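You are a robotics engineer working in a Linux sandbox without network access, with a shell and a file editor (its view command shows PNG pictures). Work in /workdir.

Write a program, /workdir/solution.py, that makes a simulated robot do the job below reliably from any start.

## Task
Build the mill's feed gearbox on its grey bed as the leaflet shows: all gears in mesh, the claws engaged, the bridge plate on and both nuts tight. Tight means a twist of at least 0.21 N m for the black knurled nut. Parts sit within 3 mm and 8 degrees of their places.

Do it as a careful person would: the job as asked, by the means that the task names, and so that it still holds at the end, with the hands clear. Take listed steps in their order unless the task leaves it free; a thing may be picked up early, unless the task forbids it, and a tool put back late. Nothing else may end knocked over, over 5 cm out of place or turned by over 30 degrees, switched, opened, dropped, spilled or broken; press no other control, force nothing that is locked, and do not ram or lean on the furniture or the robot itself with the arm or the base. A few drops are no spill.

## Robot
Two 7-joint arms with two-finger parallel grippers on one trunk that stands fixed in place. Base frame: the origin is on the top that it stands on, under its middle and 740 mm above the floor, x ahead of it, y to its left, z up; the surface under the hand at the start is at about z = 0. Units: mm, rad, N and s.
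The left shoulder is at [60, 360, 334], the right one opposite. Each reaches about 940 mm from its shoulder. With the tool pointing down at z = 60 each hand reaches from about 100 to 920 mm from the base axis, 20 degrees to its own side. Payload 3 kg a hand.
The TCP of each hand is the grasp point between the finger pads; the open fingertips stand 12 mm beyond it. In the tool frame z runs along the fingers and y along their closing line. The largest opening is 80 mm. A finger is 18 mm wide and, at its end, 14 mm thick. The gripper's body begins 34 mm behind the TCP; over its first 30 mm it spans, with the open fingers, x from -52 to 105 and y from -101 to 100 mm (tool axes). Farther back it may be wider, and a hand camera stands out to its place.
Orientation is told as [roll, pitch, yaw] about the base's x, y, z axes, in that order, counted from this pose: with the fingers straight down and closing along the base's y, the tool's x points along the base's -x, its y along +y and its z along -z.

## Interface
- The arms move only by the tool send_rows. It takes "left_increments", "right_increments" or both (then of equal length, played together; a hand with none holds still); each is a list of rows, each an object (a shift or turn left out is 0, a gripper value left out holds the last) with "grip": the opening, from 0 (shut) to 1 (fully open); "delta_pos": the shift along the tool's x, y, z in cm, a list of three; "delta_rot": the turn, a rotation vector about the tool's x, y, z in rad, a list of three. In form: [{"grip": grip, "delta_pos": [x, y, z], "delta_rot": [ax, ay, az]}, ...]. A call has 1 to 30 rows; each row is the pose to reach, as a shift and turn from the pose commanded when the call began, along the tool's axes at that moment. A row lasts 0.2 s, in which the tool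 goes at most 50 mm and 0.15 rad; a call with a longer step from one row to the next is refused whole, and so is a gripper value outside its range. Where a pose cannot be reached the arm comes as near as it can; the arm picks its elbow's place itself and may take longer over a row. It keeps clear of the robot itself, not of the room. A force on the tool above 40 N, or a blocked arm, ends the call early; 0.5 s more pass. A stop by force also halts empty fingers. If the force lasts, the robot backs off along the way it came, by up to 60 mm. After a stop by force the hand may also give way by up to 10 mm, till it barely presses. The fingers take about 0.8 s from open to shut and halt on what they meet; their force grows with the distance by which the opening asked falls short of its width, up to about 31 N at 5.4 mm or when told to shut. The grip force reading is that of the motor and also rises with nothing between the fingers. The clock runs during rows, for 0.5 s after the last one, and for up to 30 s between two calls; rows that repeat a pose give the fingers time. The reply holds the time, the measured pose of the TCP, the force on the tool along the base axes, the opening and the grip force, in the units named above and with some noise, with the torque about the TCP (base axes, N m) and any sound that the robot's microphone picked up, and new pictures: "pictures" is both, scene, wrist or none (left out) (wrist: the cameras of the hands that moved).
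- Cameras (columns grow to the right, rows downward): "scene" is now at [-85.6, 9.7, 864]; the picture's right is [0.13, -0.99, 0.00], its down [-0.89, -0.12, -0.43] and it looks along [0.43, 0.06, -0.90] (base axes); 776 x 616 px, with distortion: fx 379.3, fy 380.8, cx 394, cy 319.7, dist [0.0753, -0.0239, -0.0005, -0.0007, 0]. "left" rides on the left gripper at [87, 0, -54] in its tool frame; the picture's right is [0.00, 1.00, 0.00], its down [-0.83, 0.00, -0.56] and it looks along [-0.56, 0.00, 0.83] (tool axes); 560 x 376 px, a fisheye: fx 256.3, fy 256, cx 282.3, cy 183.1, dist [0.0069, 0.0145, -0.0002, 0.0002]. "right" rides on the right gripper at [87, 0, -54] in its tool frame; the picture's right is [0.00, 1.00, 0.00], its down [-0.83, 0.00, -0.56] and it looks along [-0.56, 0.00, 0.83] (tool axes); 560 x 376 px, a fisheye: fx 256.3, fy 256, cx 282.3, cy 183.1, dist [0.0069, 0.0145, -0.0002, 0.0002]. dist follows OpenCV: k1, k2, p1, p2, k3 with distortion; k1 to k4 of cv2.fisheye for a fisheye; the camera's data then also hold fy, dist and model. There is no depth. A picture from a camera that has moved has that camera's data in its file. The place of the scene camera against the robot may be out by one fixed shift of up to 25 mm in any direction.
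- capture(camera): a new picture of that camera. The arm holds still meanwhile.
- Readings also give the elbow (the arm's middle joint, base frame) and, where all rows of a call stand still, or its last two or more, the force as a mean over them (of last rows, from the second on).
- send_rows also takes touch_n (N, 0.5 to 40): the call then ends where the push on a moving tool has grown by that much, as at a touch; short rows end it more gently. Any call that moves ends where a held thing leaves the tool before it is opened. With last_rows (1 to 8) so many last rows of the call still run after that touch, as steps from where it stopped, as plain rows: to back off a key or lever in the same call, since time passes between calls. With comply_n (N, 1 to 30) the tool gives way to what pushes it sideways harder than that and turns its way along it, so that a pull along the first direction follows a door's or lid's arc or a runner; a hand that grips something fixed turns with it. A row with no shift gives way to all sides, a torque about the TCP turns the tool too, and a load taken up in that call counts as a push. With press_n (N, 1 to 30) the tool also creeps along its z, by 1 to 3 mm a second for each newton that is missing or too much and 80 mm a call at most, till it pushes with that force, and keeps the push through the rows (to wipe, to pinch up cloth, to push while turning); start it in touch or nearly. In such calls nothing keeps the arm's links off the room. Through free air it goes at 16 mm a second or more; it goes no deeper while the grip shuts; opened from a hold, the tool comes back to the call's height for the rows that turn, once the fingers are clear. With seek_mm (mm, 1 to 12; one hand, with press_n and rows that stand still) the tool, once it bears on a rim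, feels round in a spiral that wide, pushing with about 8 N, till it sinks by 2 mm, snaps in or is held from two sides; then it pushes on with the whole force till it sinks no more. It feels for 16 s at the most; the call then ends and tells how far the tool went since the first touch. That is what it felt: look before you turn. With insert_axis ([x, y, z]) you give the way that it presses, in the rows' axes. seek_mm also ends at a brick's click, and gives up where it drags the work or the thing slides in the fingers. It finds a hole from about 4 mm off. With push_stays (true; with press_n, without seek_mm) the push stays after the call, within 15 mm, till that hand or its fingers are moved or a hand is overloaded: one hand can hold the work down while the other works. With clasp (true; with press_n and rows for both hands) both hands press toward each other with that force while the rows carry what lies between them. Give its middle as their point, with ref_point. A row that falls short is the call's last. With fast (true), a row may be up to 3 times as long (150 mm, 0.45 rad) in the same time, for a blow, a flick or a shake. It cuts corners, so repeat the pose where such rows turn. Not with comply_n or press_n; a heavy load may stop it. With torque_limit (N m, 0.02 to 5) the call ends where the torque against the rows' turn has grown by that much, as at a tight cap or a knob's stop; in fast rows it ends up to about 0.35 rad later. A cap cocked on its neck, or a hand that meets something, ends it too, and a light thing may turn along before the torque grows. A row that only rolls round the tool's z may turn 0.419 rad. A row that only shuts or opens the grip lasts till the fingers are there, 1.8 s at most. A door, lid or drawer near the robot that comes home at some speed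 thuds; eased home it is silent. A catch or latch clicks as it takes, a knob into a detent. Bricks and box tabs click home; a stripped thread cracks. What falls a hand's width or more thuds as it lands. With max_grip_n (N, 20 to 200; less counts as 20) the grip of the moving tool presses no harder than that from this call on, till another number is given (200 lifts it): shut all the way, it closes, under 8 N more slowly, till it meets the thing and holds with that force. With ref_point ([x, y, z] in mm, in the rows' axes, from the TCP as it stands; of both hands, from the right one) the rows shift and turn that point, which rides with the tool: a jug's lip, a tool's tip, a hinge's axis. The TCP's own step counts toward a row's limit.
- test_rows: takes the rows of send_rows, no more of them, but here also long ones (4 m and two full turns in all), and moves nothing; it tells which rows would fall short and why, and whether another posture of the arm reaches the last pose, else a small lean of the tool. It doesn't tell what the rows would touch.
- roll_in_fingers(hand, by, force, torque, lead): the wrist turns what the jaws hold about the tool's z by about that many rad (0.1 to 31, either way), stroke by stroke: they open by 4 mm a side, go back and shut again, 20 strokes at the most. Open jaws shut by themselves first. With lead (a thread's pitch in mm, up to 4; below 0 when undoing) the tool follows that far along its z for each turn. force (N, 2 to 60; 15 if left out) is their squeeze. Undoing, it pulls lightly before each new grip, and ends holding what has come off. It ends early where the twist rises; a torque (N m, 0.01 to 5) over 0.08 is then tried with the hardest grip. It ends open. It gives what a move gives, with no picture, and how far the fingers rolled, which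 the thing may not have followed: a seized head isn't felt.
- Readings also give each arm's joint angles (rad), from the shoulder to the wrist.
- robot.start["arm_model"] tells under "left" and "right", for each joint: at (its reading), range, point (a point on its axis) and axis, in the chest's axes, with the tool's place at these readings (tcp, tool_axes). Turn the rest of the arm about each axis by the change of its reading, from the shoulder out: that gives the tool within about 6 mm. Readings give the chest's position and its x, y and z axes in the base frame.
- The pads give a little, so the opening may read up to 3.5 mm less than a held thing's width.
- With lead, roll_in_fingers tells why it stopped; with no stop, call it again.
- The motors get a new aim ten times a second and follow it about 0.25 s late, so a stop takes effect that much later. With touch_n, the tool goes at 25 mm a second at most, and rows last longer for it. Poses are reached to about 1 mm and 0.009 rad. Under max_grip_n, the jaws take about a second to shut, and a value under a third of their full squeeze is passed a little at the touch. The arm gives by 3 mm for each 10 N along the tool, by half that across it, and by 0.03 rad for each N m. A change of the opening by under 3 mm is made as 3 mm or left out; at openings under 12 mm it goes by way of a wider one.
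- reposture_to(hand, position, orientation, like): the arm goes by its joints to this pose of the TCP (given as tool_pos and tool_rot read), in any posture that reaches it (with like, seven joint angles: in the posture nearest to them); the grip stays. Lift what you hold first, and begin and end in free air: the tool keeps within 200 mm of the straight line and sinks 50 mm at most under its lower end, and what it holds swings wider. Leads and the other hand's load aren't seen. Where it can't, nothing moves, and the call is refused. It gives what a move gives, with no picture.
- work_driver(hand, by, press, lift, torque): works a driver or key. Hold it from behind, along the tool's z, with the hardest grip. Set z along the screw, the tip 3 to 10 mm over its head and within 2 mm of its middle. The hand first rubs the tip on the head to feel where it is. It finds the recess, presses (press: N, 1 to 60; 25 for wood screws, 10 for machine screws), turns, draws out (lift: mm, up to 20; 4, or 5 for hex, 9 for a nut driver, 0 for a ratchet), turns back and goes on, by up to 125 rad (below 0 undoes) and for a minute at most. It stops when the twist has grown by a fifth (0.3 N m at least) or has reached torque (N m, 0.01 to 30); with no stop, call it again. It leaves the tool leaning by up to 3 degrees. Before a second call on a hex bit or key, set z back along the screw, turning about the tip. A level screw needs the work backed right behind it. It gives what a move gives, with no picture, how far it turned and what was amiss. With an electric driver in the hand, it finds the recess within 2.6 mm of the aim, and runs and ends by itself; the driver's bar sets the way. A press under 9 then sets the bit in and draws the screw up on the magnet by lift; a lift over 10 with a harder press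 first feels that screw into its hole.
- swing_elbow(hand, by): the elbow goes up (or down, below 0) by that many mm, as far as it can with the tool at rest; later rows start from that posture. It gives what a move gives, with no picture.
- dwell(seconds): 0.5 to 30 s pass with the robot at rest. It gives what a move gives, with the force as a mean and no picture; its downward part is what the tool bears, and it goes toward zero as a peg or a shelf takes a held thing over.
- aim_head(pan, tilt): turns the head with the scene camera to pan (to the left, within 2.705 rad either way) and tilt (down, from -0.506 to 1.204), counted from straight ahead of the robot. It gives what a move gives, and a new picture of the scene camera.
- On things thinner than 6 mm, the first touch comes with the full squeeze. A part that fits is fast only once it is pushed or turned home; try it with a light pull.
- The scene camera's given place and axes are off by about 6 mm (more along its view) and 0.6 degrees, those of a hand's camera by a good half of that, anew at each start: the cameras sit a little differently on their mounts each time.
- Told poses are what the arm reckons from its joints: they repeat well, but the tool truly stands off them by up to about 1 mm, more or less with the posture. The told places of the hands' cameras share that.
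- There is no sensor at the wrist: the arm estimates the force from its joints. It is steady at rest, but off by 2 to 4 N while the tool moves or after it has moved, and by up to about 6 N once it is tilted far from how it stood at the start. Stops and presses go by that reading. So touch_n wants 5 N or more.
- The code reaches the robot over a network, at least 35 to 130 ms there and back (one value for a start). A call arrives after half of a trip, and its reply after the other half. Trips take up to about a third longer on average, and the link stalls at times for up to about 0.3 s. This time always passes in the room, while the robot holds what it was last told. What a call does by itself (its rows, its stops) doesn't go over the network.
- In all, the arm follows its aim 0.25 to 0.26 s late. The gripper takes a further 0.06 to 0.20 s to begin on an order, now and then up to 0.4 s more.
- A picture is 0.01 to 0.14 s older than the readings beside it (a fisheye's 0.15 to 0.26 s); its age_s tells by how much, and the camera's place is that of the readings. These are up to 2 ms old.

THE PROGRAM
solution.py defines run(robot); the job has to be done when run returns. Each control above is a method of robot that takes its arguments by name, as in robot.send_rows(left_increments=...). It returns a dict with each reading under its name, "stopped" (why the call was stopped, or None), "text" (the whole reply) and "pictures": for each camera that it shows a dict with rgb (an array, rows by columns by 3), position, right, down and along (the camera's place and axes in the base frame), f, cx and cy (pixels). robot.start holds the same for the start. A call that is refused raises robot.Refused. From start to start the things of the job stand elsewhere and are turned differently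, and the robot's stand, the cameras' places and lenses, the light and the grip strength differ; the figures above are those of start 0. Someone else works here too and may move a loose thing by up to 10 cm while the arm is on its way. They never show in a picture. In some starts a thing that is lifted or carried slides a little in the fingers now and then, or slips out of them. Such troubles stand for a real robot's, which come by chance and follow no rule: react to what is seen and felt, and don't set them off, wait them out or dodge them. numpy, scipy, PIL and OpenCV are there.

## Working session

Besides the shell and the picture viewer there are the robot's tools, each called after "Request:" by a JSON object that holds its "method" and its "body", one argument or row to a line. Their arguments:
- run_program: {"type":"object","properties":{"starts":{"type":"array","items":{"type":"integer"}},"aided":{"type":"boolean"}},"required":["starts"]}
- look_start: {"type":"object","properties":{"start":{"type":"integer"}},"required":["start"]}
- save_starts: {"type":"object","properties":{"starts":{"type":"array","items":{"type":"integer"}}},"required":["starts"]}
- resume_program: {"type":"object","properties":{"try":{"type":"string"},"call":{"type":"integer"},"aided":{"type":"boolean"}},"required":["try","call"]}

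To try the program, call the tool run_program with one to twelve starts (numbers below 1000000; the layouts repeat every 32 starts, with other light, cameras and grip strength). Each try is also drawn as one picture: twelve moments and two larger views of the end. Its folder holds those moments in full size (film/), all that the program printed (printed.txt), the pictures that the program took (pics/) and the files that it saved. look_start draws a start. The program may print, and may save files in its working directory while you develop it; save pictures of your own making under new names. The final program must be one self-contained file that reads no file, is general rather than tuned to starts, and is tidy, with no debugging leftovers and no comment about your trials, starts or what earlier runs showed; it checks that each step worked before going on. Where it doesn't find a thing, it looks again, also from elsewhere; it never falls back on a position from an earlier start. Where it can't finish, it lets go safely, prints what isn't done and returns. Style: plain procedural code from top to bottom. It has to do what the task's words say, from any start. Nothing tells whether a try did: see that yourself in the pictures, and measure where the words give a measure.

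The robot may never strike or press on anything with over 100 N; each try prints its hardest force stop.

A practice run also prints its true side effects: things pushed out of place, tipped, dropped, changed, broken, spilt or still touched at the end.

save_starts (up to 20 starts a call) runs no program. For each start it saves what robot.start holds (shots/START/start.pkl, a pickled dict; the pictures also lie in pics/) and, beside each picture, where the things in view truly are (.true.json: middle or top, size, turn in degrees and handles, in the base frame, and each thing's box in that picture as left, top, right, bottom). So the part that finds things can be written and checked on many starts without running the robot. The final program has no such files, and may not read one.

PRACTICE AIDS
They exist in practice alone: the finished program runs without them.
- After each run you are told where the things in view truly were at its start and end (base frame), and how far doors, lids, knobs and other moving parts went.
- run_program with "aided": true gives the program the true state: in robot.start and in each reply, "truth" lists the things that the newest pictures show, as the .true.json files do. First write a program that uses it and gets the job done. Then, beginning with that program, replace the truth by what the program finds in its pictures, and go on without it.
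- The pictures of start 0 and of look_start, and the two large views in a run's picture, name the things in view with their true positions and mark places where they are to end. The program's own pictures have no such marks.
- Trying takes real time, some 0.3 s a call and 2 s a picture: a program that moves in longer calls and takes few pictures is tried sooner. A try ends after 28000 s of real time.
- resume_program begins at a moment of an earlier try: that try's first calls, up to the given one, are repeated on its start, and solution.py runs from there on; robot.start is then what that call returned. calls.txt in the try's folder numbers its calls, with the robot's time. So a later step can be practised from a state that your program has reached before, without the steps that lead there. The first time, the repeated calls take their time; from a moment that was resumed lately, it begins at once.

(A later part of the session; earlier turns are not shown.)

```bash
cd /workdir && cat src/g_steps.py
```

```text
# ---------------------------------------------------------------- picking up

def make_grip(width, tilt, foot, later, spin=0., askew=0., risk=0.):
    """A grip tells the part's width, the hand's tilt, where the part's foot is in the tool's axes, the hand's tilt and
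    the part's lean when it is put down again, how far the part's yaw is ahead of the hand's once the fingers are shut,
    by how much the fingers turn the part as they shut, and a cost for how unsure it is."""
    return dict(width=width, tilt=tilt, foot=foot, later=later, spin=spin, askew=askew, risk=risk + 10 * abs(askew))


def least_height(tilt):
    """The height of the TCP at which the finger tips, the plug or the camera come close to what the part rests on."""
    sin, cos = np.sin(tilt), np.cos(tilt)
    return max(1.5 + 9 * abs(sin) + 12 * cos, 5 + 52 * sin - 44 * cos, 5 - 106 * sin - 42 * cos)


def standing_grips(thing, tilt):
    """Tilted fingers reach as far down as straight ones. A tall part can also be taken by its very top,
    and the plate anywhere near its middle."""
    kind, sin, cos = thing['kind'], abs(np.sin(tilt)), np.cos(tilt)
    holds = [(width, height, 0.) for width, height, steepest in THINGS[kind]['grips'] if abs(tilt) <= steepest]
    if height_of(kind) > 40 and abs(tilt) < .4:
        holds.append((holds[0][0], height_of(kind) + 3, 12.))
    shifts = [(offset, spin) for offset in np.arange(-60., 61., 20.) for spin in (0., np.pi)] if kind == 'plate' else [(0., 0.)]
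    return [make_grip(width, tilt, tool_axes(0., tilt).T @ (offset - max(12 * sin - 9 * cos, 0), 0.,
                                                            -max(height + 9 * sin + 12 * cos - 12, least_height(tilt))),
                      (tilt, 0.), spin, risk=risk + .08 * abs(offset))
            for width, height, risk in holds for offset, spin in shifts]


def lying_grips(thing, tilt):
    """A part that lies or leans is taken by its sides or its ends, if need be askew. Where the hand can tilt far enough,
    as with its camera dipped toward the part's top, it stands the part up; else it lays it flat elsewhere."""
    shape, lean, length = THINGS[thing['kind']], thing['lean'], height_of(thing['kind'])
    girth, height, _ = max(shape['grips'])
    height, flat = min(height, length - 4), np.pi / 2 - shape['lying'][1]
    sides = [(girth, length, along, way) for along in {height, max(height - 25, length / 2)} for way in (0., np.pi)]
    ends = [(length, girth, length / 2, way) for way in (-np.pi / 2, np.pi / 2) if lean == flat]
    holds = [(width, along, spin, askew, tilt, flat) for width, across, along, spin in sides + ends
             for askew in (0., .3, -.3, .6, -.6) if abs(askew) < .6 * np.arctan2(across, width) and (lean > 1 or not askew)]
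    holds += [(girth, height, spin, 0., hand_tilt, 0.) for hand_tilt in (tilt, *(() if tilt else DIPS)) for spin in (0., np.pi)]
    grips = []
    for width, along, spin, askew, hand_tilt, later_lean in holds:
        line, yaw = axes_of(thing)[:, 2], thing['yaw'] - spin + askew
        axes, later_tilt = tool_axes(yaw, hand_tilt), hand_tilt + np.cos(spin) * (later_lean - lean)
        lift = max(least_height(hand_tilt) - shape['lying'][0] - along * line[2], max(shell(thing['kind']))[0] - 28, 0)
        back = abs(np.sin(spin)) * (12 * np.sin(hand_tilt) + 9 * np.cos(hand_tilt) - 8)
        foot = axes.T @ -(along * line + lift * UP + back * heading(yaw))
        if lift < 11 + 2 * abs(hand_tilt) and -.45 < later_tilt < 1.4 and min(foot[2], foot[2] + length * line @ axes[:, 2]) > -30:
            grips.append(make_grip(width, hand_tilt, foot, (later_tilt, later_lean), spin, askew, .08 * abs(foot[0])))
    return grips


def upturned_grips(thing, tilt):
    """A steeply tilted hand can tip a part that is upside down onto its side; else it can only put it elsewhere."""
    radius, bottom, top = max(shell(thing['kind']))
    height = height_of(thing['kind'])
    foot = (-max(12 * np.sin(tilt) - 9 * np.cos(tilt), 0), 0., height - max(height - (bottom + top) / 2 + 3, least_height(tilt)))
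    later = (max(tilt - np.pi / 2, -.4 - radius / 130), np.pi / 2) if tilt > .8 else (tilt, np.pi)
    return [make_grip(2 * radius - .5, tilt, tool_axes(0., tilt).T @ foot, later)]


def grips_for(thing, tilt):
    """All grips in that tilt, with the fingers' opening and a name.
    Where the hand cannot choose its yaw, the fingers may come down barely opened."""
    grips = (lying_grips if is_lying(thing) else upturned_grips if thing['lean'] else standing_grips)(thing, tilt)
    rooms = (FINGER_ROOM, NARROW_ROOM) if has_direction(thing) else (FINGER_ROOM,)
    return [dict(grip, opening=grip['width'] / np.cos(grip['askew']) + 18 * np.tan(abs(grip['askew'])) + room,
                 risk=grip['risk'] + 6 * (room < FINGER_ROOM), name=(grip['tilt'], grip['spin'], grip['askew'], grip['width'] + room, round(grip['foot'][0])))
            for grip in grips for room in rooms]


def has_direction(thing):
    return thing['kind'] == 'plate' or is_lying(thing)


def ways_to_part(hand, points, thing, grip):
    yaws = [thing['yaw'] - grip['spin'] + grip['askew']] if has_direction(thing) else ALL_YAWS
    return ways_to(hand, points, thing['place'], grip['foot'], grip['opening'], grip['tilt'], yaws)


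def ways_to_seat(hand, points, step, grip):
    (kind, along, seat), (tilt, lean) = step, grip['later']
    if lean or (tilt > .4 and kind == 'nut') or (step, hand, tilt) in S['unreached']:
        return []
    yaws = [S['bed'][hand][2] - grip['spin']] if kind == 'plate' else ALL_YAWS
    return ways_to(hand, points, on_bed(hand, along, seat), grip['foot'], grip['width'] + RELEASE_ROOM, tilt, yaws)


def best_plan(step, parts, after=()):
    """The easiest way to get one of these parts for a step, now or after other steps,
    as (cost, part, hand, grip, whether it can go straight to its seat)."""
    choices = [(hand, thing, obstacles(hand, thing, after)) for hand in S['hands'] for thing in parts]
    plans = []
    for tilt in TILTS:
        for hand, thing, points in choices:
            for grip in grips_for(thing, tilt):
                at_part = [] if (hand, grip['name']) in thing['failed'] else ways_to_part(hand, points, thing, grip)
                if at_part:
                    at_seat = ways_to_seat(hand, points, step, grip)
                    cost = at_part[0][0] + grip['risk'] + sum(5 + 10 * (name[1] == grip['spin']) for _, name in thing['failed'])
                    cost += min(at_seat[0][0], DETOUR_COST) / 2 if at_seat else DETOUR_COST * (1 + grip['later'][1])
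                    plans.append((cost, thing, hand, grip, bool(at_seat)))
        if plans and min(plan[0] for plan in plans) < .5 * DETOUR_COST + 14 * abs(tilt):
            break
    return min(plans, key=lambda plan: plan[0], default=None)


def aim_at(thing, hand, grip):
    """Goes to a part, measures it and brings the hand right over it. Returns the TCP's place in that grip,
    or None where the way is barred or the part is not as was thought."""
    planned = dict(thing)
    if not come_over(hand, ways_to_part(hand, obstacles(hand, thing), thing, grip)):
        return thing['failed'].add((hand, grip['name']))
    set_opening(hand, grip['opening'] or 40.)
    D['tag'] = 'high_' + thing['kind'][:5]; D['info'] = dict(thing)  #DBG
    follow_moves(look(hand))
    if apart(thing['place'], planned['place']) > 12:
        return None
    move(hand, at_height(S['aim'][hand][0], min(top_of(thing) + (100 if thing['kind'] == 'plate' else 45), APPROACH_HEIGHT)))
    D['tag'] = 'low_' + thing['kind'][:5]; D['info'] = dict(thing)  #DBG
    if not measure(look(hand), thing):
        failed = thing['failed'] | {(hand, grip['name'])}
        find_again(thing)
        if apart(thing['place'], planned['place']) < 12:
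            thing['failed'] = failed
        return None
    if abs(wrap(thing['yaw'] - planned['yaw'])) > .3:
        return None
    axes = turn(UP, thing['yaw'] - planned['yaw']) @ S['aim'][hand][1]
    grasp = thing['place'] - axes @ grip['foot']
    move(hand, at_height(grasp, S['aim'][hand][0][2]), axes)
    return grasp


def close_on(hand, grasp, top, grip):
    """Lowers the open fingers round a part, a little to one side where they touch something, and shuts them."""
    for shift in (0., .9, -.9, 1.8, -1.8):
        goal = grasp + shift * S['aim'][hand][1][:, 1]
        move(hand, at_height(goal, max(top + 17, BED_TOP + 16, grasp[2] + 4)))
        arrived = move(hand, goal, step=3., touch_n=8) or pose(hand)[0][2] < grasp[2] + 2
        if not arrived: log('   TOUCHED', shift, pose(hand)[0] - grasp, bool(S['reading']['stopped']))  #DBG
        if arrived:
            set_opening(hand, 0.)
            log('   grip', hand, 'width', opening(hand), pose(hand)[0] - grasp)  #DBG
            return grip['width'] - 5 < opening(hand) < grip['width'] + 2.5
        if not S['reading']['stopped']:
            break
        move(hand, at_height(pose(hand)[0], pose(hand)[0][2] + 4))
    return False


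def pick(thing, hand, grip):
    """Takes a part. Tells whether the hand holds it."""
    grasp = aim_at(thing, hand, grip)
    if grasp is None:
        return False
    if close_on(hand, grasp, top_of(thing), grip):
        pos, axes = pose(hand)
        foot = axes.T @ (thing['place'] - pos)
        foot[1] = 0. if grip['askew'] else grip['foot'][1]
        S['held'] = dict(grip, thing=thing, hand=hand, width=opening(hand), foot=foot, points=(cloud(thing)[::7] - pos) @ axes)
    else:
        log('   PICK FAILED', pose(hand)[0] - grasp, S['reading']['stopped'], opening(hand))  #DBG
        thing['failed'].add((hand, grip['name']))
        empty = opening(hand) < 3
        set_opening(hand, grip['opening'])
        if empty:
            find_again(thing)
    rise(hand)
    return bool(S['held'])


# ---------------------------------------------------------------- dragging

def foot_under_tips(kind, tilt, offset=0.):
    """Where a part's foot is in the tool's axes when the finger tips rest on its top, that far from its middle."""
    return (-9 * np.sign(tilt), 0., 12.) - tool_axes(0., tilt).T @ (offset, 0., height_of(kind))


def dragging_grips(thing, tilt):
    """The shut finger tips rest on the top of a low part, at its middle or near its rim."""
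    kind = thing['kind']
    holds = ([(0., spin) for spin in ALL_YAWS[::6]] if kind == 'plate' else
             [(offset, 0.) for offset in {0., np.sign(tilt) * (THINGS[kind]['body'][-1][0] - 4)}])
    return [dict(make_grip(0., tilt, foot_under_tips(kind, tilt, offset), None, spin), opening=0., name=('drag', spin, tilt, offset))
            for offset, spin in holds]


def best_drag(step, thing, hand, points, pos, axes):
    """The shift, free for the part and for the hand in that pose, after which the part is easiest to take, or None."""
    home, edge = thing['place'], cloud(thing)[::5, :2]
    tree, shifts = KDTree(np.vstack([cloud(other) for other in others_than(thing)] + [S['clutter']])[:, :2]), []
    for direction in RING[::3]:
        for distance in np.arange(10., 61., 10.):
            shift = distance * direction
            if tree.query(edge + shift[:2])[0].min() < 4 or gaps(points, pos + shift, axes, 0.).min() <= 0 or not posture(hand, pos + shift, axes):
                break
            if distance in (30, 60):
                thing['place'] = home + shift
                plan = best_plan(step, [thing])
                shifts += [(plan[0] + distance / 10, shift)] if plan else []
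    thing['place'] = home
    return min(shifts, key=lambda entry: entry[0], default=(0., None))[1]


def drag(step, thing):
    """Slides a low part that no grip fits to a place where one does. Tells whether there was a way to try."""
    if thing['lean'] or height_of(thing['kind']) > 25:
        return False
    for tilt, hand in [(tilt, hand) for tilt in TILTS if tilt < .9 for hand in S['hands']]:
        points = obstacles(hand, thing)
        for grip in dragging_grips(thing, tilt):
            ways = [] if (hand, grip['name']) in thing['failed'] else ways_to_part(hand, points, thing, grip)
            if not ways or best_drag(step, thing, hand, points, *ways[0][1:]) is None:
                continue
            log('DRAG', thing['kind'], thing['place'], hand, grip['name'], 'cost %.1f' % ways[0][0], 't', S['reading']['t'])  #DBG
            spot = aim_at(thing, hand, grip)
            shift = None if spot is None else best_drag(step, thing, hand, points, spot, S['aim'][hand][1])
            if shift is not None:
                set_opening(hand, 0.)
                move(hand, spot + 15 * UP)
                move(hand, spot - 4 * UP, step=1., touch_n=6)
                log('   on top', pose(hand)[0] - spot, S['reading'][hand + '_wrist_force'], 'shift', shift)  #DBG
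                move(hand, pose(hand)[0] - 1.5 * UP + shift, step=3.)
                log('   dragged', pose(hand)[0] - spot, S['reading'][hand + '_wrist_force'], lost_truth(thing))  #DBG
                thing['place'] = thing['place'] + at_height(pose(hand)[0] - spot, 0.)
                find_again(thing)
            elif spot is not None:
                thing['failed'].add((hand, grip['name']))
            return True
    return False


# ---------------------------------------------------------------- putting down

def let_go(hand):
    width, S['held'] = S['held']['width'], None
    set_opening(hand, width + RELEASE_ROOM)
    rise(hand)


def free_places(hand, thing, points, yaws):
    """Where a part can lie on the open mat, as (place, yaw), the roomiest and handiest first."""
    places = floor_grid((400, S['bed'][hand][1]), 160, 420, 20.).reshape(-1, 3)
    reach = {arm: np.linalg.norm(places - at_height(shoulder(arm), 0), axis=1) for arm in S['hands']}
    awkward = sum(np.maximum(np.abs(distance - 510) - 170, 0) * (1. if arm == hand else .2) for arm, distance in reach.items())
    tree, found = KDTree(points[:, :2]), []
    for yaw in yaws:
        edge = cloud(dict(thing, place=np.zeros(3), yaw=yaw))[::11]
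        room = tree.query((places[:, None] + edge)[..., :2], distance_upper_bound=70.)[0].min(1)
        cost = np.maximum(70 - room, 0) + awkward + .03 * np.linalg.norm(places - S['aim'][hand][0], axis=1)
        found += [(cost[index], places[index], yaw) for index in np.flatnonzero(room > 12)]
    return [(place, yaw) for _, place, yaw in sorted(found, key=lambda entry: entry[0])]


def can_be_stood_up(hand, points, thing):
    return any(ways_to_part(hand, points, thing, grip) for grip in grips_for(thing, 0.) if not grip['later'][1])


def put_down(hand):
    """Puts the held part on a free place of the mat; one that is to lie, so that it can be stood up from there."""
    held = S['held']
    thing, foot, (tilt, lean) = held['thing'], held['foot'], held['later']
    resting = dict(thing, lean=lean)
    rest = posed(thing, np.zeros(3), 0., lean)['place'][2] if lean else 0.
    z = max(least_height(tilt) - 2 + (tool_axes(0., tilt) @ foot)[2], rest)
    yaws = ALL_YAWS[::2] if thing['kind'] == 'plate' else np.pi + np.arange(-1.3, 1.4, .65) if is_lying(resting) else [0.]
    points, tries = obstacles(hand, thing, STEPS[:-3]), 0
    for place, yaw in free_places(hand, resting, points, yaws)[:400]:
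        ways = ways_to(hand, points, at_height(place, z), foot, held['width'] + FINGER_ROOM + 10, tilt,
                       [yaw - held['spin']] if has_direction(resting) else ALL_YAWS)
        if not ways or ways[0][0] > DETOUR_COST:
            continue
        if is_lying(resting) and not can_be_stood_up(hand, points, dict(resting, place=at_height(place, rest), yaw=yaw)):
            continue
        if come_over(hand, ways):
            carry(hand, foot, at_height(place, z + 20))
            lower(hand, foot, place, z - (3 if z == rest else 0), 1.)
            thing.update(place=at_height(place_of(hand, foot), rest), yaw=yaw, lean=lean, failed=set())
            log('   put down', thing['kind'], thing['place'], 'yaw %.2f lean %.2f cost %.1f' % (yaw, lean, ways[0][0]), 'z', z)  #DBG
            return let_go(hand)
        tries += 1
        if tries == 4:
            break
    raise Stuck('no free place to put the %s down' % thing['kind'])


# ---------------------------------------------------------------- setting in

def entry_height(step):
    kind, along, _ = step
    return BED_TOP if kind == 'axle' else STUD_TOP if kind == 'plate' or along in STUD_PLACES else AXLE_TOP


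def feel_for_hole(hand):
    """Feels round in a spiral till the held part sinks. Returns where its foot then is."""
    down = S['aim'][hand][1].T @ -UP
    move(hand, rest=4, press_n=9, seek_mm=4, insert_axis=down.tolist())
    log('   SEEK', place_of(hand, S['held']['foot']), S['reading']['t'], S['reading']['stopped'])  #DBG
    return place_of(hand, S['held']['foot'])


def can_turn(hand, points, place, axes):
    """Whether the hand has room and a posture with the held part at that place and these axes."""
    pos = place - axes @ S['held']['foot']
    return bool(posture(hand, pos, axes)) and gaps(points, pos, axes, S['held']['width'] + RELEASE_ROOM).min() > 0


def slide_on(hand, step):
    """Lowers the held part, feeling for its hole where it meets a rim and turning it where teeth or claws meet end on.
    Tells whether it is far enough on to be let go; one that has slid down in the fingers seems a little high."""
    kind, along, seat = step
    goal, foot, axes = on_bed(hand, along, seat), S['held']['foot'], S['aim'][hand][1]
    points, (lowest, highest, angles) = obstacles(hand, S['held']['thing']), TURNS.get(kind, (0., 0., ()))
    turns = [turn(UP, angle) @ axes for angle in angles if can_turn(hand, points, goal, turn(UP, angle) @ axes)]
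    carry(hand, foot, at_height(goal, entry_height(step) + 12))
    felt_at = []
    while True:
        z = lower(hand, foot, goal, seat - 1.5)
        high, vain = z > seat + MOST_SLIDE, sum(abs(height - z) < 2 for height in felt_at)
        if turns and (lowest < z - seat < highest or high and vain):
            carry(hand, foot, at_height(goal, z + 3))
            carry(hand, foot, at_height(goal, z + 3), turns.pop(0))
        elif high and vain < 2 and len(felt_at) < 4:
            felt_at.append(z)
            goal = feel_for_hole(hand)
            carry(hand, foot, goal + UP)
        else:
            return not high or z < entry_height(step) - 12


def free_turn(hand, step, way):
    """How far the hand can turn that way about the upright with a nut."""
    pos, axes = S['aim'][hand]
    points, angles = obstacles(hand, S['held']['thing']), []
    for angle in way * np.arange(.25, 1.51, .25):
        if not can_turn(hand, points, on_bed(hand, *step[1:]), turn(UP, angle) @ axes):
            break
        angles.append(angle)
    while angles and not can_reach(hand, *[(pos, turn(UP, angle) @ axes) for angle in angles]):
        angles.pop()
    return angles[-1] if angles else 0.


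def stroke(hand, axes):
    """Turns the nut till the hand has these axes, following the thread down."""
    pos, before = S['aim'][hand]
    move(hand, pos - wrap(yaw_of(before) - yaw_of(axes)) * THREAD_PITCH / (2 * np.pi) * UP, axes)
    log('   stroke %.2f' % wrap(yaw_of(before) - yaw_of(pose(hand)[1])), pose(hand)[0], (S['reading']['stopped'] or '')[:40], S['reading'][hand + '_wrist_force'], S['reading'][hand + '_torque'], S['reading'][hand + '_grasp_force'])  #DBG


def start_nut(hand, step, first, last):
    """Sets the held nut on its stud, turns it once and pulls lightly to feel whether the thread has caught."""
    goal, foot = on_bed(hand, step[1], STUD_TOP + 10), S['held']['foot']
    for _ in range(4):
        carry(hand, foot, goal)
        carry(hand, foot, goal, first)
        if lower(hand, foot, goal, STUD_TOP - 4, 1.) > STUD_TOP + 1:
            goal = at_height(feel_for_hole(hand), goal[2])
        stroke(hand, last)
        pos = pose(hand)[0]
        caught = not move(hand, pos + 6 * UP, step=.7, touch_n=10)
        log('   pull', caught, pose(hand)[0] - pos, S['reading'][hand + '_wrist_force'])  #DBG
        if caught:
            move(hand, pos)
            return True
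    return False


def tighten(hand, sweep):
    """Turns on in small steps, and counts how often the fingers are forced apart over a corner of the knurl.
    A free nut follows them; only a tight one makes them slip, at a twist of 0.3 to 0.5 N m."""
    slips, narrowest, (pos, first) = 0, opening(hand), S['aim'][hand]
    widths = []  #DBG
    for angle in np.arange(.09, sweep, .09):
        move(hand, pos, turn(UP, -angle) @ first)
        widths.append(opening(hand))  #DBG
        if opening(hand) > narrowest + .5:
            slips, narrowest = slips + 1, opening(hand)
        narrowest = min(narrowest, opening(hand))
    log('   tighten', slips, widths)  #DBG
    return slips


def screw_on(hand, step):
    """Runs the held nut down, stroke by stroke, and tightens it. Tells whether its thread caught."""
    _, along, seat = step
    foot = S['held']['foot']
    carry(hand, foot, on_bed(hand, along, STUD_TOP + 10))
    first, last = (turn(UP, free_turn(hand, step, way)) @ S['aim'][hand][1] for way in (1, -1))
    sweep = wrap(yaw_of(first) - yaw_of(last))
    if sweep < .7 or not start_nut(hand, step, first, last):
        return False
    place, slips = place_of(hand, foot), 0
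    for turned in np.arange(sweep, 60., sweep):
        z = STUD_TOP - 1 - turned * THREAD_PITCH / (2 * np.pi)
        set_opening(hand, S['held']['width'] + RELEASE_ROOM)
        carry(hand, foot, at_height(place, max(z, seat)), first)
        move(hand, width=0., rest=4, max_grip_n=NUT_GRIP)
        if z > seat + .3:
            stroke(hand, last)
        else:
            slips += tighten(hand, sweep)
        if slips >= 4:
            log('   turned %.1f' % turned, slips)  #DBG
            break
    move(hand, rest=1, max_grip_n=200)
    if slips < 4:
        let_go(hand)
        raise Stuck('the nut does not get tight')
    return True


def height_on_pin(hand, thing, step):
    """Looks at a step's pin from close by. Returns the height of the part's foot on it, or None if it is not there."""
    kind, along, seat = step
    middle, reach = (seat + entry_height(step)) / 2, (entry_height(step) - seat) / 2 + 2
    over = on_bed(hand, along, max(seat + height_of(kind) + 35, STUD_TOP + 30))
    if not come_over(hand, ways_to(hand, obstacles(hand, thing), over, np.zeros(3), 80., .2, ALL_YAWS)):
        return None
    move(hand, over, width=80., rest=2)
    D['tag'] = 'pin_' + kind[:5]; D['info'] = dict(thing)  #DBG
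    view = look(hand)
    trial = dict(thing, place=on_bed(hand, along, middle), yaw=0., lean=0.)
    trial['place'], score = fit_edges([view], trial, [UP], reach)
    inner, outer, top = THINGS[kind]['face']
    face = sample(likeness(view, THINGS[kind]['colour']), project(view, trial['place'] + top * UP + (inner + outer) / 2 * RING))
    log('   ON PIN', kind, trial['place'], '%.2f %.2f' % (score, face.mean()), tr(over, kind))  #DBG
    return trial['place'][2] if score > .45 and face.mean() > .1 else None


def feel_height(hand, thing, step, likely):
    """Sets the finger tips on a part, astride its pin. Returns the height of its foot, or the likely one where the hand has no room."""
    kind, along, seat = step
    goal, points = on_bed(hand, along, seat), obstacles(hand, thing)
    width = sum(radius for radius, _ in THINGS[kind]['rims'][-2:])
    for tilt in TILTS:
        foot = foot_under_tips(kind, tilt)
        if come_over(hand, ways_to(hand, points, goal, foot, width, tilt, ALL_YAWS)):
            set_opening(hand, width)
            carry(hand, foot, at_height(goal, entry_height(step) + 4))
            z = lower(hand, foot, goal, seat - 1.5)
            log('   FELT', kind, 'tilt', tilt, '%.1f' % (z - seat), 'likely %.1f' % (likely - seat))  #DBG
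            rise(hand)
            return z
    return likely


def note_on_pin(hand, thing, step, z):
    """A part that is not home is to be taken again."""
    _, along, seat = step
    loose = z > seat + 2.5
    thing.update(place=on_bed(hand, along, z if loose else seat), yaw=S['bed'][hand][2], lean=0., loose=loose)


def settle(hand, thing, step):
    """Looks and feels whether a part that was lost over its pin has fallen home."""
    z = height_on_pin(hand, thing, step)
    if z is None:
        find_again(thing)
    else:
        note_on_pin(hand, thing, step, STUD_TOP - 1 if thing['kind'] == 'nut' else feel_height(hand, thing, step, z))


def set_in(hand, step):
    """Takes the held part to its place, brings it home and lets go; a gear, or a part that seemed high, is then felt
    from above. Where it can't, the part is still held."""
    held, (kind, _, seat) = S['held'], step
    thing = held['thing']
    if not come_over(hand, ways_to_seat(hand, obstacles(hand, thing), step, held)):
        return S['unreached'].add((step, hand, held['later'][0]))
    if D['aided']: D['tag'] = 'held_' + step[0][:5]; D['info'] = dict(S['held']); look(hand); held_error(hand)  #DBG
    if not (screw_on if kind == 'nut' else slide_on)(hand, step):
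        return rise(hand)
    z = place_of(hand, held['foot'])[2]
    let_go(hand)
    doubtful = kind not in ('plate', 'nut') and (kind in TURNS or z > seat + 2)
    note_on_pin(hand, thing, step, feel_height(hand, thing, step, z) if doubtful else seat)


# ---------------------------------------------------------------- the job

def loose_parts(kind):
    return [thing for thing in S['things'] if thing['kind'] == kind and thing['loose']]


def fetch(step, parts, aside=False):
    """Makes one try at one of these parts: it goes to its seat, or to a handier place. One that has gone astray
    comes first, since it may be in the way. Tells whether the step is done."""
    astray = [thing for thing in parts if thing['lean'] or thing['place'][2] > STAND_FLOOR]
    plan = best_plan(step, astray) or best_plan(step, parts)
    if plan is None:
        if not any(drag(step, thing) for thing in parts):
            plan_afresh(step, parts)
        return False
    cost, thing, hand, grip, direct = plan
    log(step, hand, grip['name'], thing['place'], 'lean %.2f' % thing['lean'], 'cost %.1f' % cost, direct, 't', S['reading']['t'])  #DBG
    fallen = thing['lean'] > 0
    try:
        if not pick(thing, hand, grip) and is_on_pin(thing):
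            settle(hand, thing, step)
        if S['held'] and direct and not aside:
            set_in(hand, step)
        if S['held']:
            put_down(hand)
            if fallen:
                find_again(thing)
    except Dropped:
        place, S['held'] = place_of(hand, S['held']['foot']), None
        log('DROPPED', thing['kind'], place, S['reading']['t'], S['reading']['stopped'])  #DBG
        thing.update(place=at_height(place, 0.), lean=0., failed=set())
        set_opening(hand, grip['width'] + RELEASE_ROOM)
        rise(hand)
        if apart(place, on_bed(hand, step[1])) < 25 and thing['kind'] != 'plate':
            settle(hand, thing, step)
        else:
            find_again(thing)
    return not thing['loose']


def plan_afresh(step, parts):
    """Forgets the ways that failed with these parts, to try them once more."""
    if not any(thing['failed'] for thing in parts):
        raise Stuck('no way to take the ' + step[0])
    for thing in parts:
        thing['failed'] = set()
    S['unreached'].clear()


def make_room():
    """Moves those parts to an open place that the growing gearbox would keep the hand from."""
    last_steps = {step[0]: number for number, step in enumerate(STEPS) if step[0] != 'axle'}
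    for kind, number in last_steps.items():
        for thing in loose_parts(kind):
            for _ in range(10):
                later = best_plan(STEPS[number], [thing], STEPS[:number])
                if not later or later[0] > 1.5 * DETOUR_COST: log('later', kind, thing['place'], later and later[0])  #DBG
                if later and later[0] < 1.5 * DETOUR_COST:
                    break
                if best_plan(STEPS[number], [thing]):
                    fetch(STEPS[number], [thing], aside=True)
                elif not drag(STEPS[number], thing):
                    break


def clear_hands():
    hand = S['working']
    if S['held']:
        try:
            put_down(hand)
        except (Stuck, Dropped):
            if S['held']:
                lower(hand, np.zeros(3), pose(hand)[0], 14.)
                let_go(hand)
    if hand:
        withdraw(hand)
        rise(hand, 280.)


def begin(robot):
    S.clear()
    S.update(robot=robot, reading=robot.start, model=robot.start['arm_model'], chest=np.array(robot.start['chest position']),
             mount={hand: MOUNT for hand in HANDS}, mat={}, bed={}, views=[], things=[], working=None,
             hands=[], clutter=np.zeros((0, 3)), held=None, unreached=set())
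    S['aim'] = {hand: pose(hand) for hand in HANDS}


def run(robot):
    begin(robot)
    D['aided'] = 'truth' in robot.start and D['held']  #DBG
    to_do = list(STEPS)
    try:
        survey()
        take_stock()
        map_clutter()
        save('survey')  #DBG
        make_room()
        while to_do:
            if not any(fetch(to_do[0], loose_parts(to_do[0][0])) for _ in range(30)):
                raise Stuck('the %s could not be set in' % to_do[0][0])
            to_do.pop(0)
            save('step%d' % (len(STEPS) - len(to_do)))  #DBG
        print('The gearbox is built.')
    except (Stuck, robot.Refused) as trouble:
        print('Stopped: %s. Not done: %s.' % (trouble, ', '.join(kind for kind, _, _ in to_do)))
    clear_hands()
```

```bash
cd /workdir && cat src/z_t8.py && grep -v felt runs/048_start128/log.txt | tail -80 | head -45; cat src/f_refind.py
```

```text
def run(robot):
    begin(robot)
    aim = S['aim']
    restore(robot, '045_start128/survey')
    S['aim'], S['working'] = aim, None
    hand, tilt = 'left', 1.0
    stud = max((on_bed(hand, a, STUD_TOP) for a in STUD_PLACES), key=lambda p: p[1])
    axes = tool_axes(0., tilt)
    print(travel(hand, stud + (-60, 0, 90), axes), stud)
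    set_opening(hand, 30.)
    out = []
    for y in (0., 10., 20., 30., 42., 70., 94.):
        for s in np.arange(26., 140., 9.) if y < 50 else np.arange(26., 100., 12.):
            probe = lambda z: stud + (-s, y, z)
            pts = stud + np.vstack([4 * RING[::6], [[0, 0, 0]]])
            z = 60.
            while gaps(pts, probe(z), axes, 30.).min() > 0 and z > -40: z -= 1
            move(hand, at_height(S['aim'][hand][0], max(S['aim'][hand][0][2] + 12, probe(z + 14)[2])))
            move(hand, at_height(probe(0), S['aim'][hand][0][2]))
            move(hand, probe(z + 10))
            zz = lower(hand, np.zeros(3), probe(0), max(probe(z - 30)[2], 66.), 1.5)
            pos, ax = pose(hand)
            out.append((y, s, z, zz - STUD_TOP, (stud - pos) @ ax))
            log(y, s, 'model', z, 'real %.1f' % (zz - STUD_TOP), (stud - pos) @ ax)
        rise(hand, 150.)
    pickle.dump(out, open('probe.pkl', 'wb'))
0.0 26.0 model -17.0 real -19.6 [  3.06  -0.24 -31.42]
0.0 35.0 model -3.0 real -6.1 [-13.54   0.7  -32.25]
0.0 44.0 model 7.0 real -6.1 [-18.81  -0.11 -40.51]
0.0 53.0 model 7.0 real 2.8 [-30.56  -0.53 -42.22]
0.0 62.0 model 20.0 real 18.0 [-48.78  -0.37 -42.21]
0.0 71.0 model 19.0 real 18.7 [-53.78   0.4  -48.62]
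0.0 80.0 model 14.0 real 12.6 [-53.85   0.87 -60.55]
0.0 89.0 model 8.0 real 6.8 [-53.73   0.62 -71.09]
0.0 98.0 model 2.0 real 1.0 [-53.76  -0.06 -81.88]
0.0 107.0 model -4.0 real -19.8 [ -41.12    0.29 -100.69]
0.0 116.0 model -5.0 real -19.9 [ -45.85    0.48 -108.23]
0.0 125.0 model -7.0 real -20.5 [ -50.13    0.49 -116.48]
0.0 134.0 model -13.0 real -19.6 [ -55.66    0.14 -122.97]
10.0 26.0 model -17.0 real -19.5 [  2.84  -9.88 -31.7 ]
10.0 35.0 model -3.0 real -5.9 [-13.79 -10.74 -32.42]
10.0 44.0 model 7.0 real -5.8 [-19.08  -9.91 -40.23]
10.0 53.0 model 7.0 real 4.5 [-32.74  -9.53 -42.5 ]
10.0 62.0 model 20.0 real 17.9 [-48.98 -10.4  -42.36]
10.0 71.0 model 19.0 real 18.2 [-53.68 -10.03 -49.79]
10.0 80.0 model 14.0 real 12.5 [-53.76  -9.73 -60.61]
10.0 89.0 model 8.0 real 7.1 [-53.82  -9.5  -70.53]
10.0 98.0 model 2.0 real 1.0 [-54.02  -9.93 -82.3 ]
10.0 107.0 model -4.0 real -20.2 [ -40.57  -10.51 -100.98]
10.0 116.0 model -5.0 real -19.5 [ -45.42   -9.51 -107.27]
10.0 125.0 model -7.0 real -20.2 [ -50.17   -9.89 -115.78]
10.0 134.0 model -13.0 real -19.7 [ -55.64  -10.22 -123.64]
20.0 26.0 model -2.0 real -20.1 [  3.63 -20.28 -31.68]
20.0 35.0 model -3.0 real -5.8 [-14.14 -19.1  -32.8 ]
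20.0 44.0 model 7.0 real -5.5 [-18.88 -19.8  -39.62]
20.0 53.0 model 7.0 real -10.4 [-20.06 -20.3  -50.16]
20.0 62.0 model 20.0 real -10.6 [-24.63 -20.1  -58.25]
20.0 71.0 model 19.0 real -11.4 [-28.8  -20.21 -66.26]
20.0 80.0 model 14.0 real -16.6 [-29.21 -19.9  -76.56]
20.0 89.0 model 8.0 real -20.5 [-31.04 -19.69 -86.65]
20.0 98.0 model 2.0 real -20.0 [-36.26 -20.   -93.89]
20.0 107.0 model -4.0 real -20.3 [ -40.64  -19.71 -101.3 ]
20.0 116.0 model -5.0 real -20.6 [ -45.4   -20.02 -109.28]
20.0 125.0 model -7.0 real -20.4 [ -50.57  -19.81 -117.03]
20.0 134.0 model -13.0 real -20.6 [ -55.04  -20.01 -124.38]
30.0 26.0 model -2.0 real -3.1 [-11.65 -29.9  -23.94]
30.0 35.0 model -3.0 real -5.5 [-14.28 -29.46 -32.41]
30.0 44.0 model 7.0 real -5.8 [-18.89 -29.91 -39.9 ]
30.0 53.0 model 7.0 real -10.3 [-19.85 -29.5  -49.98]
30.0 62.0 model 20.0 real -10.3 [-24.39 -30.5  -57.33]
30.0 71.0 model 19.0 real -10.9 [-29.05 -30.71 -65.74]
# ---------------------------------------------------------------- keeping track of the parts

def shift_thing(thing, place, yaw):
    spin = wrap(yaw - thing['yaw'], np.pi)
    if thing['kind'] == 'stand':
        for axle in S['things']:
            if axle['kind'] == 'axle' and axle['loose'] and axle['place'][2] == STAND_FLOOR:
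                axle.update(place=place + turn(UP, spin) @ (axle['place'] - thing['place']), failed=set())
    thing.update(place=place, yaw=thing['yaw'] + spin, failed=set())


def follow_moves(view):
    """Takes note of loose things near the hand that no longer stand where they stood."""
    for thing in S['things']:
        if not thing['loose'] or thing['lean'] or thing['place'][2] > 0 or apart(thing['place'], camera_place(view)[0]) > 270:
            continue
        others, grid = [other for other in others_than(thing) if other['kind'] != 'axle'], floor_grid(thing['place'], 130, 130, 2.)
        here = best_spot([view], thing['kind'], grid, others, thing['place'])
        if here[0] < .25 and all(shows(view, thing['place'] + z * UP, 15.) for z in (10., height_of(thing['kind']))):
            score, place, yaw = best_spot([view], thing['kind'], grid, others)
            log('   gone', thing['kind'], thing['place'], '%.2f' % here[0], '-> %.2f' % score, place, 'err %.1f' % terr(thing, S['reading'].get('truth')))  #DBG
            if score > max(.33, 2 * here[0]):
                log('   MOVED', thing['kind'], 'err %.1f' % terr(dict(thing, place=place), S['reading'].get('truth')))  #DBG
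                shift_thing(thing, place, yaw)


def posed(thing, middle, yaw, lean):
    """A copy of a round thing in that attitude, resting on the level of that point with its middle over it."""
    copy = dict(thing, place=np.zeros(3), yaw=yaw, lean=lean)
    rest = THINGS[thing['kind']]['lying'][0] if is_lying(copy) else height_of(thing['kind']) if lean else 0.
    return dict(copy, place=middle + at_height(-middle_of(copy), rest))


def silhouette(view, thing):
    mask = np.zeros(view['open'].shape, np.float32)
    pieces = [cloud(thing)] if is_flat(thing['kind']) else [
        thing['place'] + np.vstack([radius * RING + z * UP for z in ends]) @ axes_of(thing).T for radius, *ends in shell(thing['kind'])]
    for points in pieces:
        cv2.fillConvexPoly(mask, cv2.convexHull(np.int32(project(view, points) * 4)), 1, shift=2)
    return mask


def evidence_of(view, thing):
    """How much each pixel looks like this part, and whether it counts: flat things are a background, others hide it."""
    coloured = np.minimum(2 * likeness(view, THINGS[thing['kind']]['colour']), 1)
    evidence, weight = np.maximum(coloured, .6 - 1.2 * likeness(view, 'mat')), view['open'].copy()
    for other in others_than(thing):
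        covered = cv2.dilate(silhouette(view, other), np.ones((5, 5))) > 0
        if is_flat(other['kind']):
            evidence[covered] = (coloured * (1 - likeness(view, THINGS[other['kind']]['colour'])))[covered]
        else:
            weight[covered] = 0
    return evidence, weight


def shape_scores(view, evidence, weight, thing, shifts):
    """How well the pixels that look like a part fill its silhouette, and no more, with the part shifted by each of these."""
    inside = silhouette(view, thing)
    wider = cv2.dilate(inside, np.ones((9, 9)))
    x, y, width, height = cv2.boundingRect(np.uint8(wider))
    if min(width, height) < 10:
        return np.zeros(len(shifts))
    middle = project(view, middle_of(thing)[None])
    corners = project(view, middle_of(thing) + shifts) - middle + (x, y)
    means = []
    for mask in (inside, wider - inside):
        mask = mask[y:y + height, x:x + width]
        total, seen = (sample(cv2.matchTemplate(image, mask, cv2.TM_CCORR), corners) for image in (evidence * weight, weight))
        means.append(total / np.maximum(seen, .5 * mask.sum() + 1))
    return means[0] - means[1]


def fit_attitude(view, thing, reach=6.):
    """Fits a round thing's place, and its yaw if it lies, to its edges. Returns the fitted copy and its score."""
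    place, score = fit_edges([view], thing, LEVEL, reach)
    best = dict(thing, place=place)
    for step in (.12, .04) if is_lying(thing) else ():
        middle = middle_of(best)
        for yaw in best['yaw'] + step * np.array([-2, -1, 1, 2]):
            trial = dict(best, yaw=yaw)
            trial['place'] = trial['place'] + middle - middle_of(trial)
            place, trial_score = fit_edges([view], trial, LEVEL, 1.)
            if trial_score > score:
                best, score = dict(trial, place=place), trial_score
    return best, score


def floor_under(points):
    return np.max([(thing['place'][2] + height_of(thing['kind'])) * footprint(thing, points, 0.)
                   for thing in S['things'] if is_flat(thing['kind'])], 0)


def identify(views, thing, near, reach):
    """How a round part lies within reach of this point, as a score and a fitted copy."""
    shape, around = THINGS[thing['kind']], floor_grid((0, 0), reach, reach, 2.).reshape(-1, 3)
    groups = [[(0., 0.)], [(yaw, np.pi / 2 - shape['lying'][1]) for yaw in ALL_YAWS[:12]]]
    if not shape.get('reversible'):
        groups += [[(0., np.pi)], [(yaw + np.pi, lean) for yaw, lean in groups[1]]]
    seen, fits = [(view, *evidence_of(view, thing)) for view in views], []
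    floors = floor_under(near + around)
    for floor in np.unique(floors):
        shifts = around[floors == floor]
        for group in groups:
            trials = []
            for yaw, lean in group:
                trial = posed(thing, at_height(near, floor), yaw, lean)
                scores = np.mean([shape_scores(*sight, trial, shifts) for sight in seen], 0)
                trials.append((scores.max(), dict(trial, place=trial['place'] + shifts[scores.argmax()])))
            filled, trial = max(trials, key=lambda entry: entry[0])
            fitted = [fit_attitude(view, trial) for view in views]
            spread = np.ptp([middle_of(fit) for fit, _ in fitted], axis=0).max()
            edges = [(score - .3) * len(outline(fit, camera_place(view)[0])[0]) / 120 for view, (fit, score) in zip(views, fitted)]
            fits.append((filled + np.mean(edges) - .015 * spread - .035 * trial['lean'], fitted[-1][0]))
            log('      try lean %.2f yaw %.2f floor %.0f' % (trial['lean'], trial['yaw'], floor), middle_of(fitted[-1][0]), 'filled %.2f' % filled, np.array([score for _, score in fitted]), np.array(edges), 'spread %.1f' % spread, '=> %.2f' % fits[-1][0])  #DBG
    return max(fits, key=lambda entry: entry[0])


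def straight_edges(view, centre):
    """For each straight edge near a point, the ray to its middle and the normal of the plane in which the camera sees it."""
    eye, axes = camera_place(view)
    colours = sample(view['colours'], project(view, centre + floor_grid((0, 0), 90, 90, .5) @ axes.T))
    edges = []
    for channel in cv2.split(np.uint8(np.clip(110 + colours * (110, 330, 330), 0, 255))):
        lines = cv2.createLineSegmentDetector(quant=1.).detect(channel)[0]
        for ends in [] if lines is None else lines.reshape(-1, 2, 2):
            rays = centre - eye + (ends[:, ::-1] / 2 - 90) @ axes[:, :2].T
            if apart(*ends) > 30:
                edges.append((rays.mean(0), unit(np.cross(*rays))))
    return edges


def axle_lines(views, near):
    """Every line, as a point and a direction, on which an axle near this point would show one of the edges in both views."""
    (eye, _), (other_eye, _) = map(camera_place, views)
    edges, other_edges = (straight_edges(view, near + 35 * UP) for view in views)
    lines = []
    for ray, normal in edges:
        for _, other_normal in other_edges:
            line = np.cross(normal, other_normal)
            point = eye + ray * ((other_eye - eye) @ other_normal) / (ray @ other_normal)
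            if np.linalg.norm(line) > .25 and abs(unit(line)[2]) > .17 and apart(point, near) < 70 and -10 < point[2] < 105:
                lines += [(point + np.linalg.solve([normal, other_normal, line], (side, other_side, 0.)), unit(line * line[2]))
                          for side in (-5., 5.) for other_side in (-5., 5.)]
    return lines


def find_raised_axle(views, axle, near):
    """An axle that stands or leans mirrors the mat, so it is known by its edges alone. Returns a score and a fitted copy."""
    lines = axle_lines(views, near)
    if not lines:
        return 0., axle
    points, directions = np.array(lines)[:, None].transpose(2, 0, 1, 3)
    points, sides = points + np.arange(-72., 73., 2.)[:, None] * directions, []
    for view in views:
        across, free = unit(np.cross(directions, points - camera_place(view)[0])), dict(view, open=evidence_of(view, axle)[1])
        for side in (across, -across):
            strength = np.cumsum(edge_strength(free, project(view, points + 4.4 * side), project(view, points + 5.6 * side)), 1)
            sides.append((strength[:, 36:] - strength[:, :-36]) / 36)
    feet = points[:, :-36] - directions
    scores = np.sqrt(np.min(sides, 0) * np.mean(sides, 0)) * (np.abs(feet[..., 2] - 15) < 17)
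    fits = []
    for index in np.argsort(-scores.max(1))[:6]:
        line = directions[index, 0]
        trial = dict(axle, place=feet[index, scores[index].argmax()], yaw=bearing(line), lean=np.arccos(line[2]))
        trials = [(trial, [line], 8.)]
        if trial['lean'] < .17:
            middle = middle_of(trial)
            trials = [(dict(axle, place=at_height(middle, floor), lean=0.), LEVEL, 3.) for floor in (floor_under(middle), STAND_FLOOR)]
        for trial, *search in trials:
            place, score = fit_edges(views, trial, *search)
            fits.append((scores[index].max() + score - (.33 if trial['lean'] else .19), dict(trial, place=place)))
    return max(fits, key=lambda fit: fit[0])


def likely_places(views, thing):
    """Places that now look like a part of that kind and did not at first, the likeliest first."""
    kind, home = thing['kind'], at_height(thing['place'], 0.)
    grid = floor_grid((270, S['bed'][S['working']][1]), 420, KIT_REACH + 340, 3.)
    size = max(min(max(shell(kind))[0], 14.), 6.)
    total, weight = np.zeros((2,) + grid.shape[:2], np.float32)
    for view in views:
        evidence, counts = evidence_of(view, thing)
        pixels = project(view, grid + size * UP)
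        share = sample(counts, pixels) * np.float32(400 / np.maximum(np.linalg.norm(grid - camera_place(view)[0], axis=2), 300)) ** 6
        total += share * sample(evidence, pixels)
        weight += share
    radius = np.linalg.norm(floor_grid((0, 0), 51, 51, 3.), axis=2)
    now = total / (weight + .05)
    scores = mean_over(now, radius < size) - mean_over(now, (radius > 36) & (radius < 51))
    before = cv2.dilate(1 - np.minimum(2 * mosaic(S['views'], 'mat', grid, 4.), 1), np.ones((3, 3)))
    for first in S['stock']:
        before[footprint(first, grid, 10 + height_of(first['kind']) / 2)] = 0
    scores -= .7 * mean_over(before, radius < size) + np.linalg.norm(grid - home, axis=2) / 2500
    D['map'] = (now, before, scores)  #DBG
    return [place for score, place, _ in peaks(scores, grid, 3, 45.) if score > .12]


def look_closely(place):
    """Up to two close pictures of a place from different sides."""
    views = []
    for hand in sorted(S['hands'], key=lambda hand: abs(apart(place, shoulder(hand)) - 480) - 100 * (hand == S['working'])):
        points = obstacles(hand, None)
        for tilt in (0., .35, .7):
            ways = ways_to(hand, points, place, tool_axes(0., tilt).T @ (-50 * np.sin(tilt), 0., -105.), 90., tilt, ALL_YAWS)
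            for _ in range(2):
                ways = [way for way in ways if all(abs(wrap(yaw_of(way[2]) - yaw_of(view['axes']))) > 1. for view in views)]
                if come_over(hand, ways):
                    move(hand, at_height(S['aim'][hand][0], 105.), width=80., rest=2)
                    views.append(look(hand))
                if len(views) == 2:
                    return views
    return views


def look_about(point):
    hand, views = S['working'], []
    line = point - shoulder(hand)
    for inward in (0., -.35, .35):
        if travel(hand, *around_shoulder(hand, SIDE[hand] * bearing(line) + inward, np.clip(np.hypot(*line[:2]) + 40, 380, 600), 260., .4)):
            views.append(look(hand))
    return views


def find_plate(views, plate):
    score, place, yaw = best_spot(views, 'plate', floor_grid(plate['place'], 260, 260, 2.), others_than(plate))
    log('   PLATE', score, place, yaw, lost_truth(plate))  #DBG
    if score > .4:
        plate.update(place=place, yaw=yaw, failed=set())
    return score > .4


def examine(views, thing, near, least_score):
    """How a part is placed near this point, as a fitted copy, or None where it does not show clearly enough."""
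    fits = [identify(views, thing, near, 46.)]
    if apart(middle_of(fits[0][1]), near) > 25:
        fits = [identify(views, thing, at_height(middle_of(fits[0][1]), 0.), 20.)]
    if thing['kind'] == 'axle' and len(views) == 2:
        fits.append(find_raised_axle(views, thing, near))
    for score, found in fits: log('   CANDIDATE', thing['kind'], near, '%.2f' % score, middle_of(found), 'lean %.2f yaw %.2f' % (found['lean'], found['yaw']), 'truly', lost_truth(thing))  #DBG
    clear = [(fit_edges(views, found, LEVEL, 2.)[1] - .15 * rank, found) for rank, (score, found) in enumerate(fits) if score > least_score]
    return max(clear, key=lambda fit: fit[0], default=(0., None))[1]


def find_again(thing):
    """Looks for a part that is not as it was: at its last place, close by and all over the bench,
    and then once more for a fainter likeness."""
    rise(S['working'])
    set_opening(S['working'], 80.)
    for stage, least_score in [(stage, least_score) for least_score in (.55, .32) for stage in range(3)]:
        D['tag'] = 'search_' + thing['kind'][:5]; D['info'] = dict(thing)  #DBG
        views = [] if stage == 0 else look_about(thing['place']) if stage == 1 else look_over_bench()
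        if thing['kind'] == 'plate':
            if views and find_plate(views, thing):
                return
            continue
        for place in likely_places(views, thing) if views else [at_height(middle_of(thing), 0.)]:
            D['tag'] = 'close_' + thing['kind'][:5]; D['info'] = dict(thing, near=place)  #DBG
            close = look_closely(place)
            found = close and examine(close, thing, place, least_score)
            if found:
                return thing.update(found, failed=set())
    raise Stuck('the %s was not found again' % thing['kind'])


def measure(view, thing):
    """Measures a part's place closely, unless it sits on a pin. Tells whether it is there."""
    if thing['kind'] == 'plate':
        return fit_plate(view, thing)
    if is_on_pin(thing):
        return True
    found, score = fit_attitude(view, thing, 11. if thing['lean'] else 6.)
    log('   fit', thing['kind'], found['place'], 'moved', found['place'] - thing['place'], '%.2f' % (found['yaw'] - thing['yaw']), 'score %.2f' % score, 'truth %.1f' % terr(found, S['reading'].get('truth')))  #DBG
    if score < .4 or (thing['place'][2] == 0 and identify([view], thing, thing['place'], 14.)[1]['lean']):
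        return False
    thing.update(found)
    return True
```

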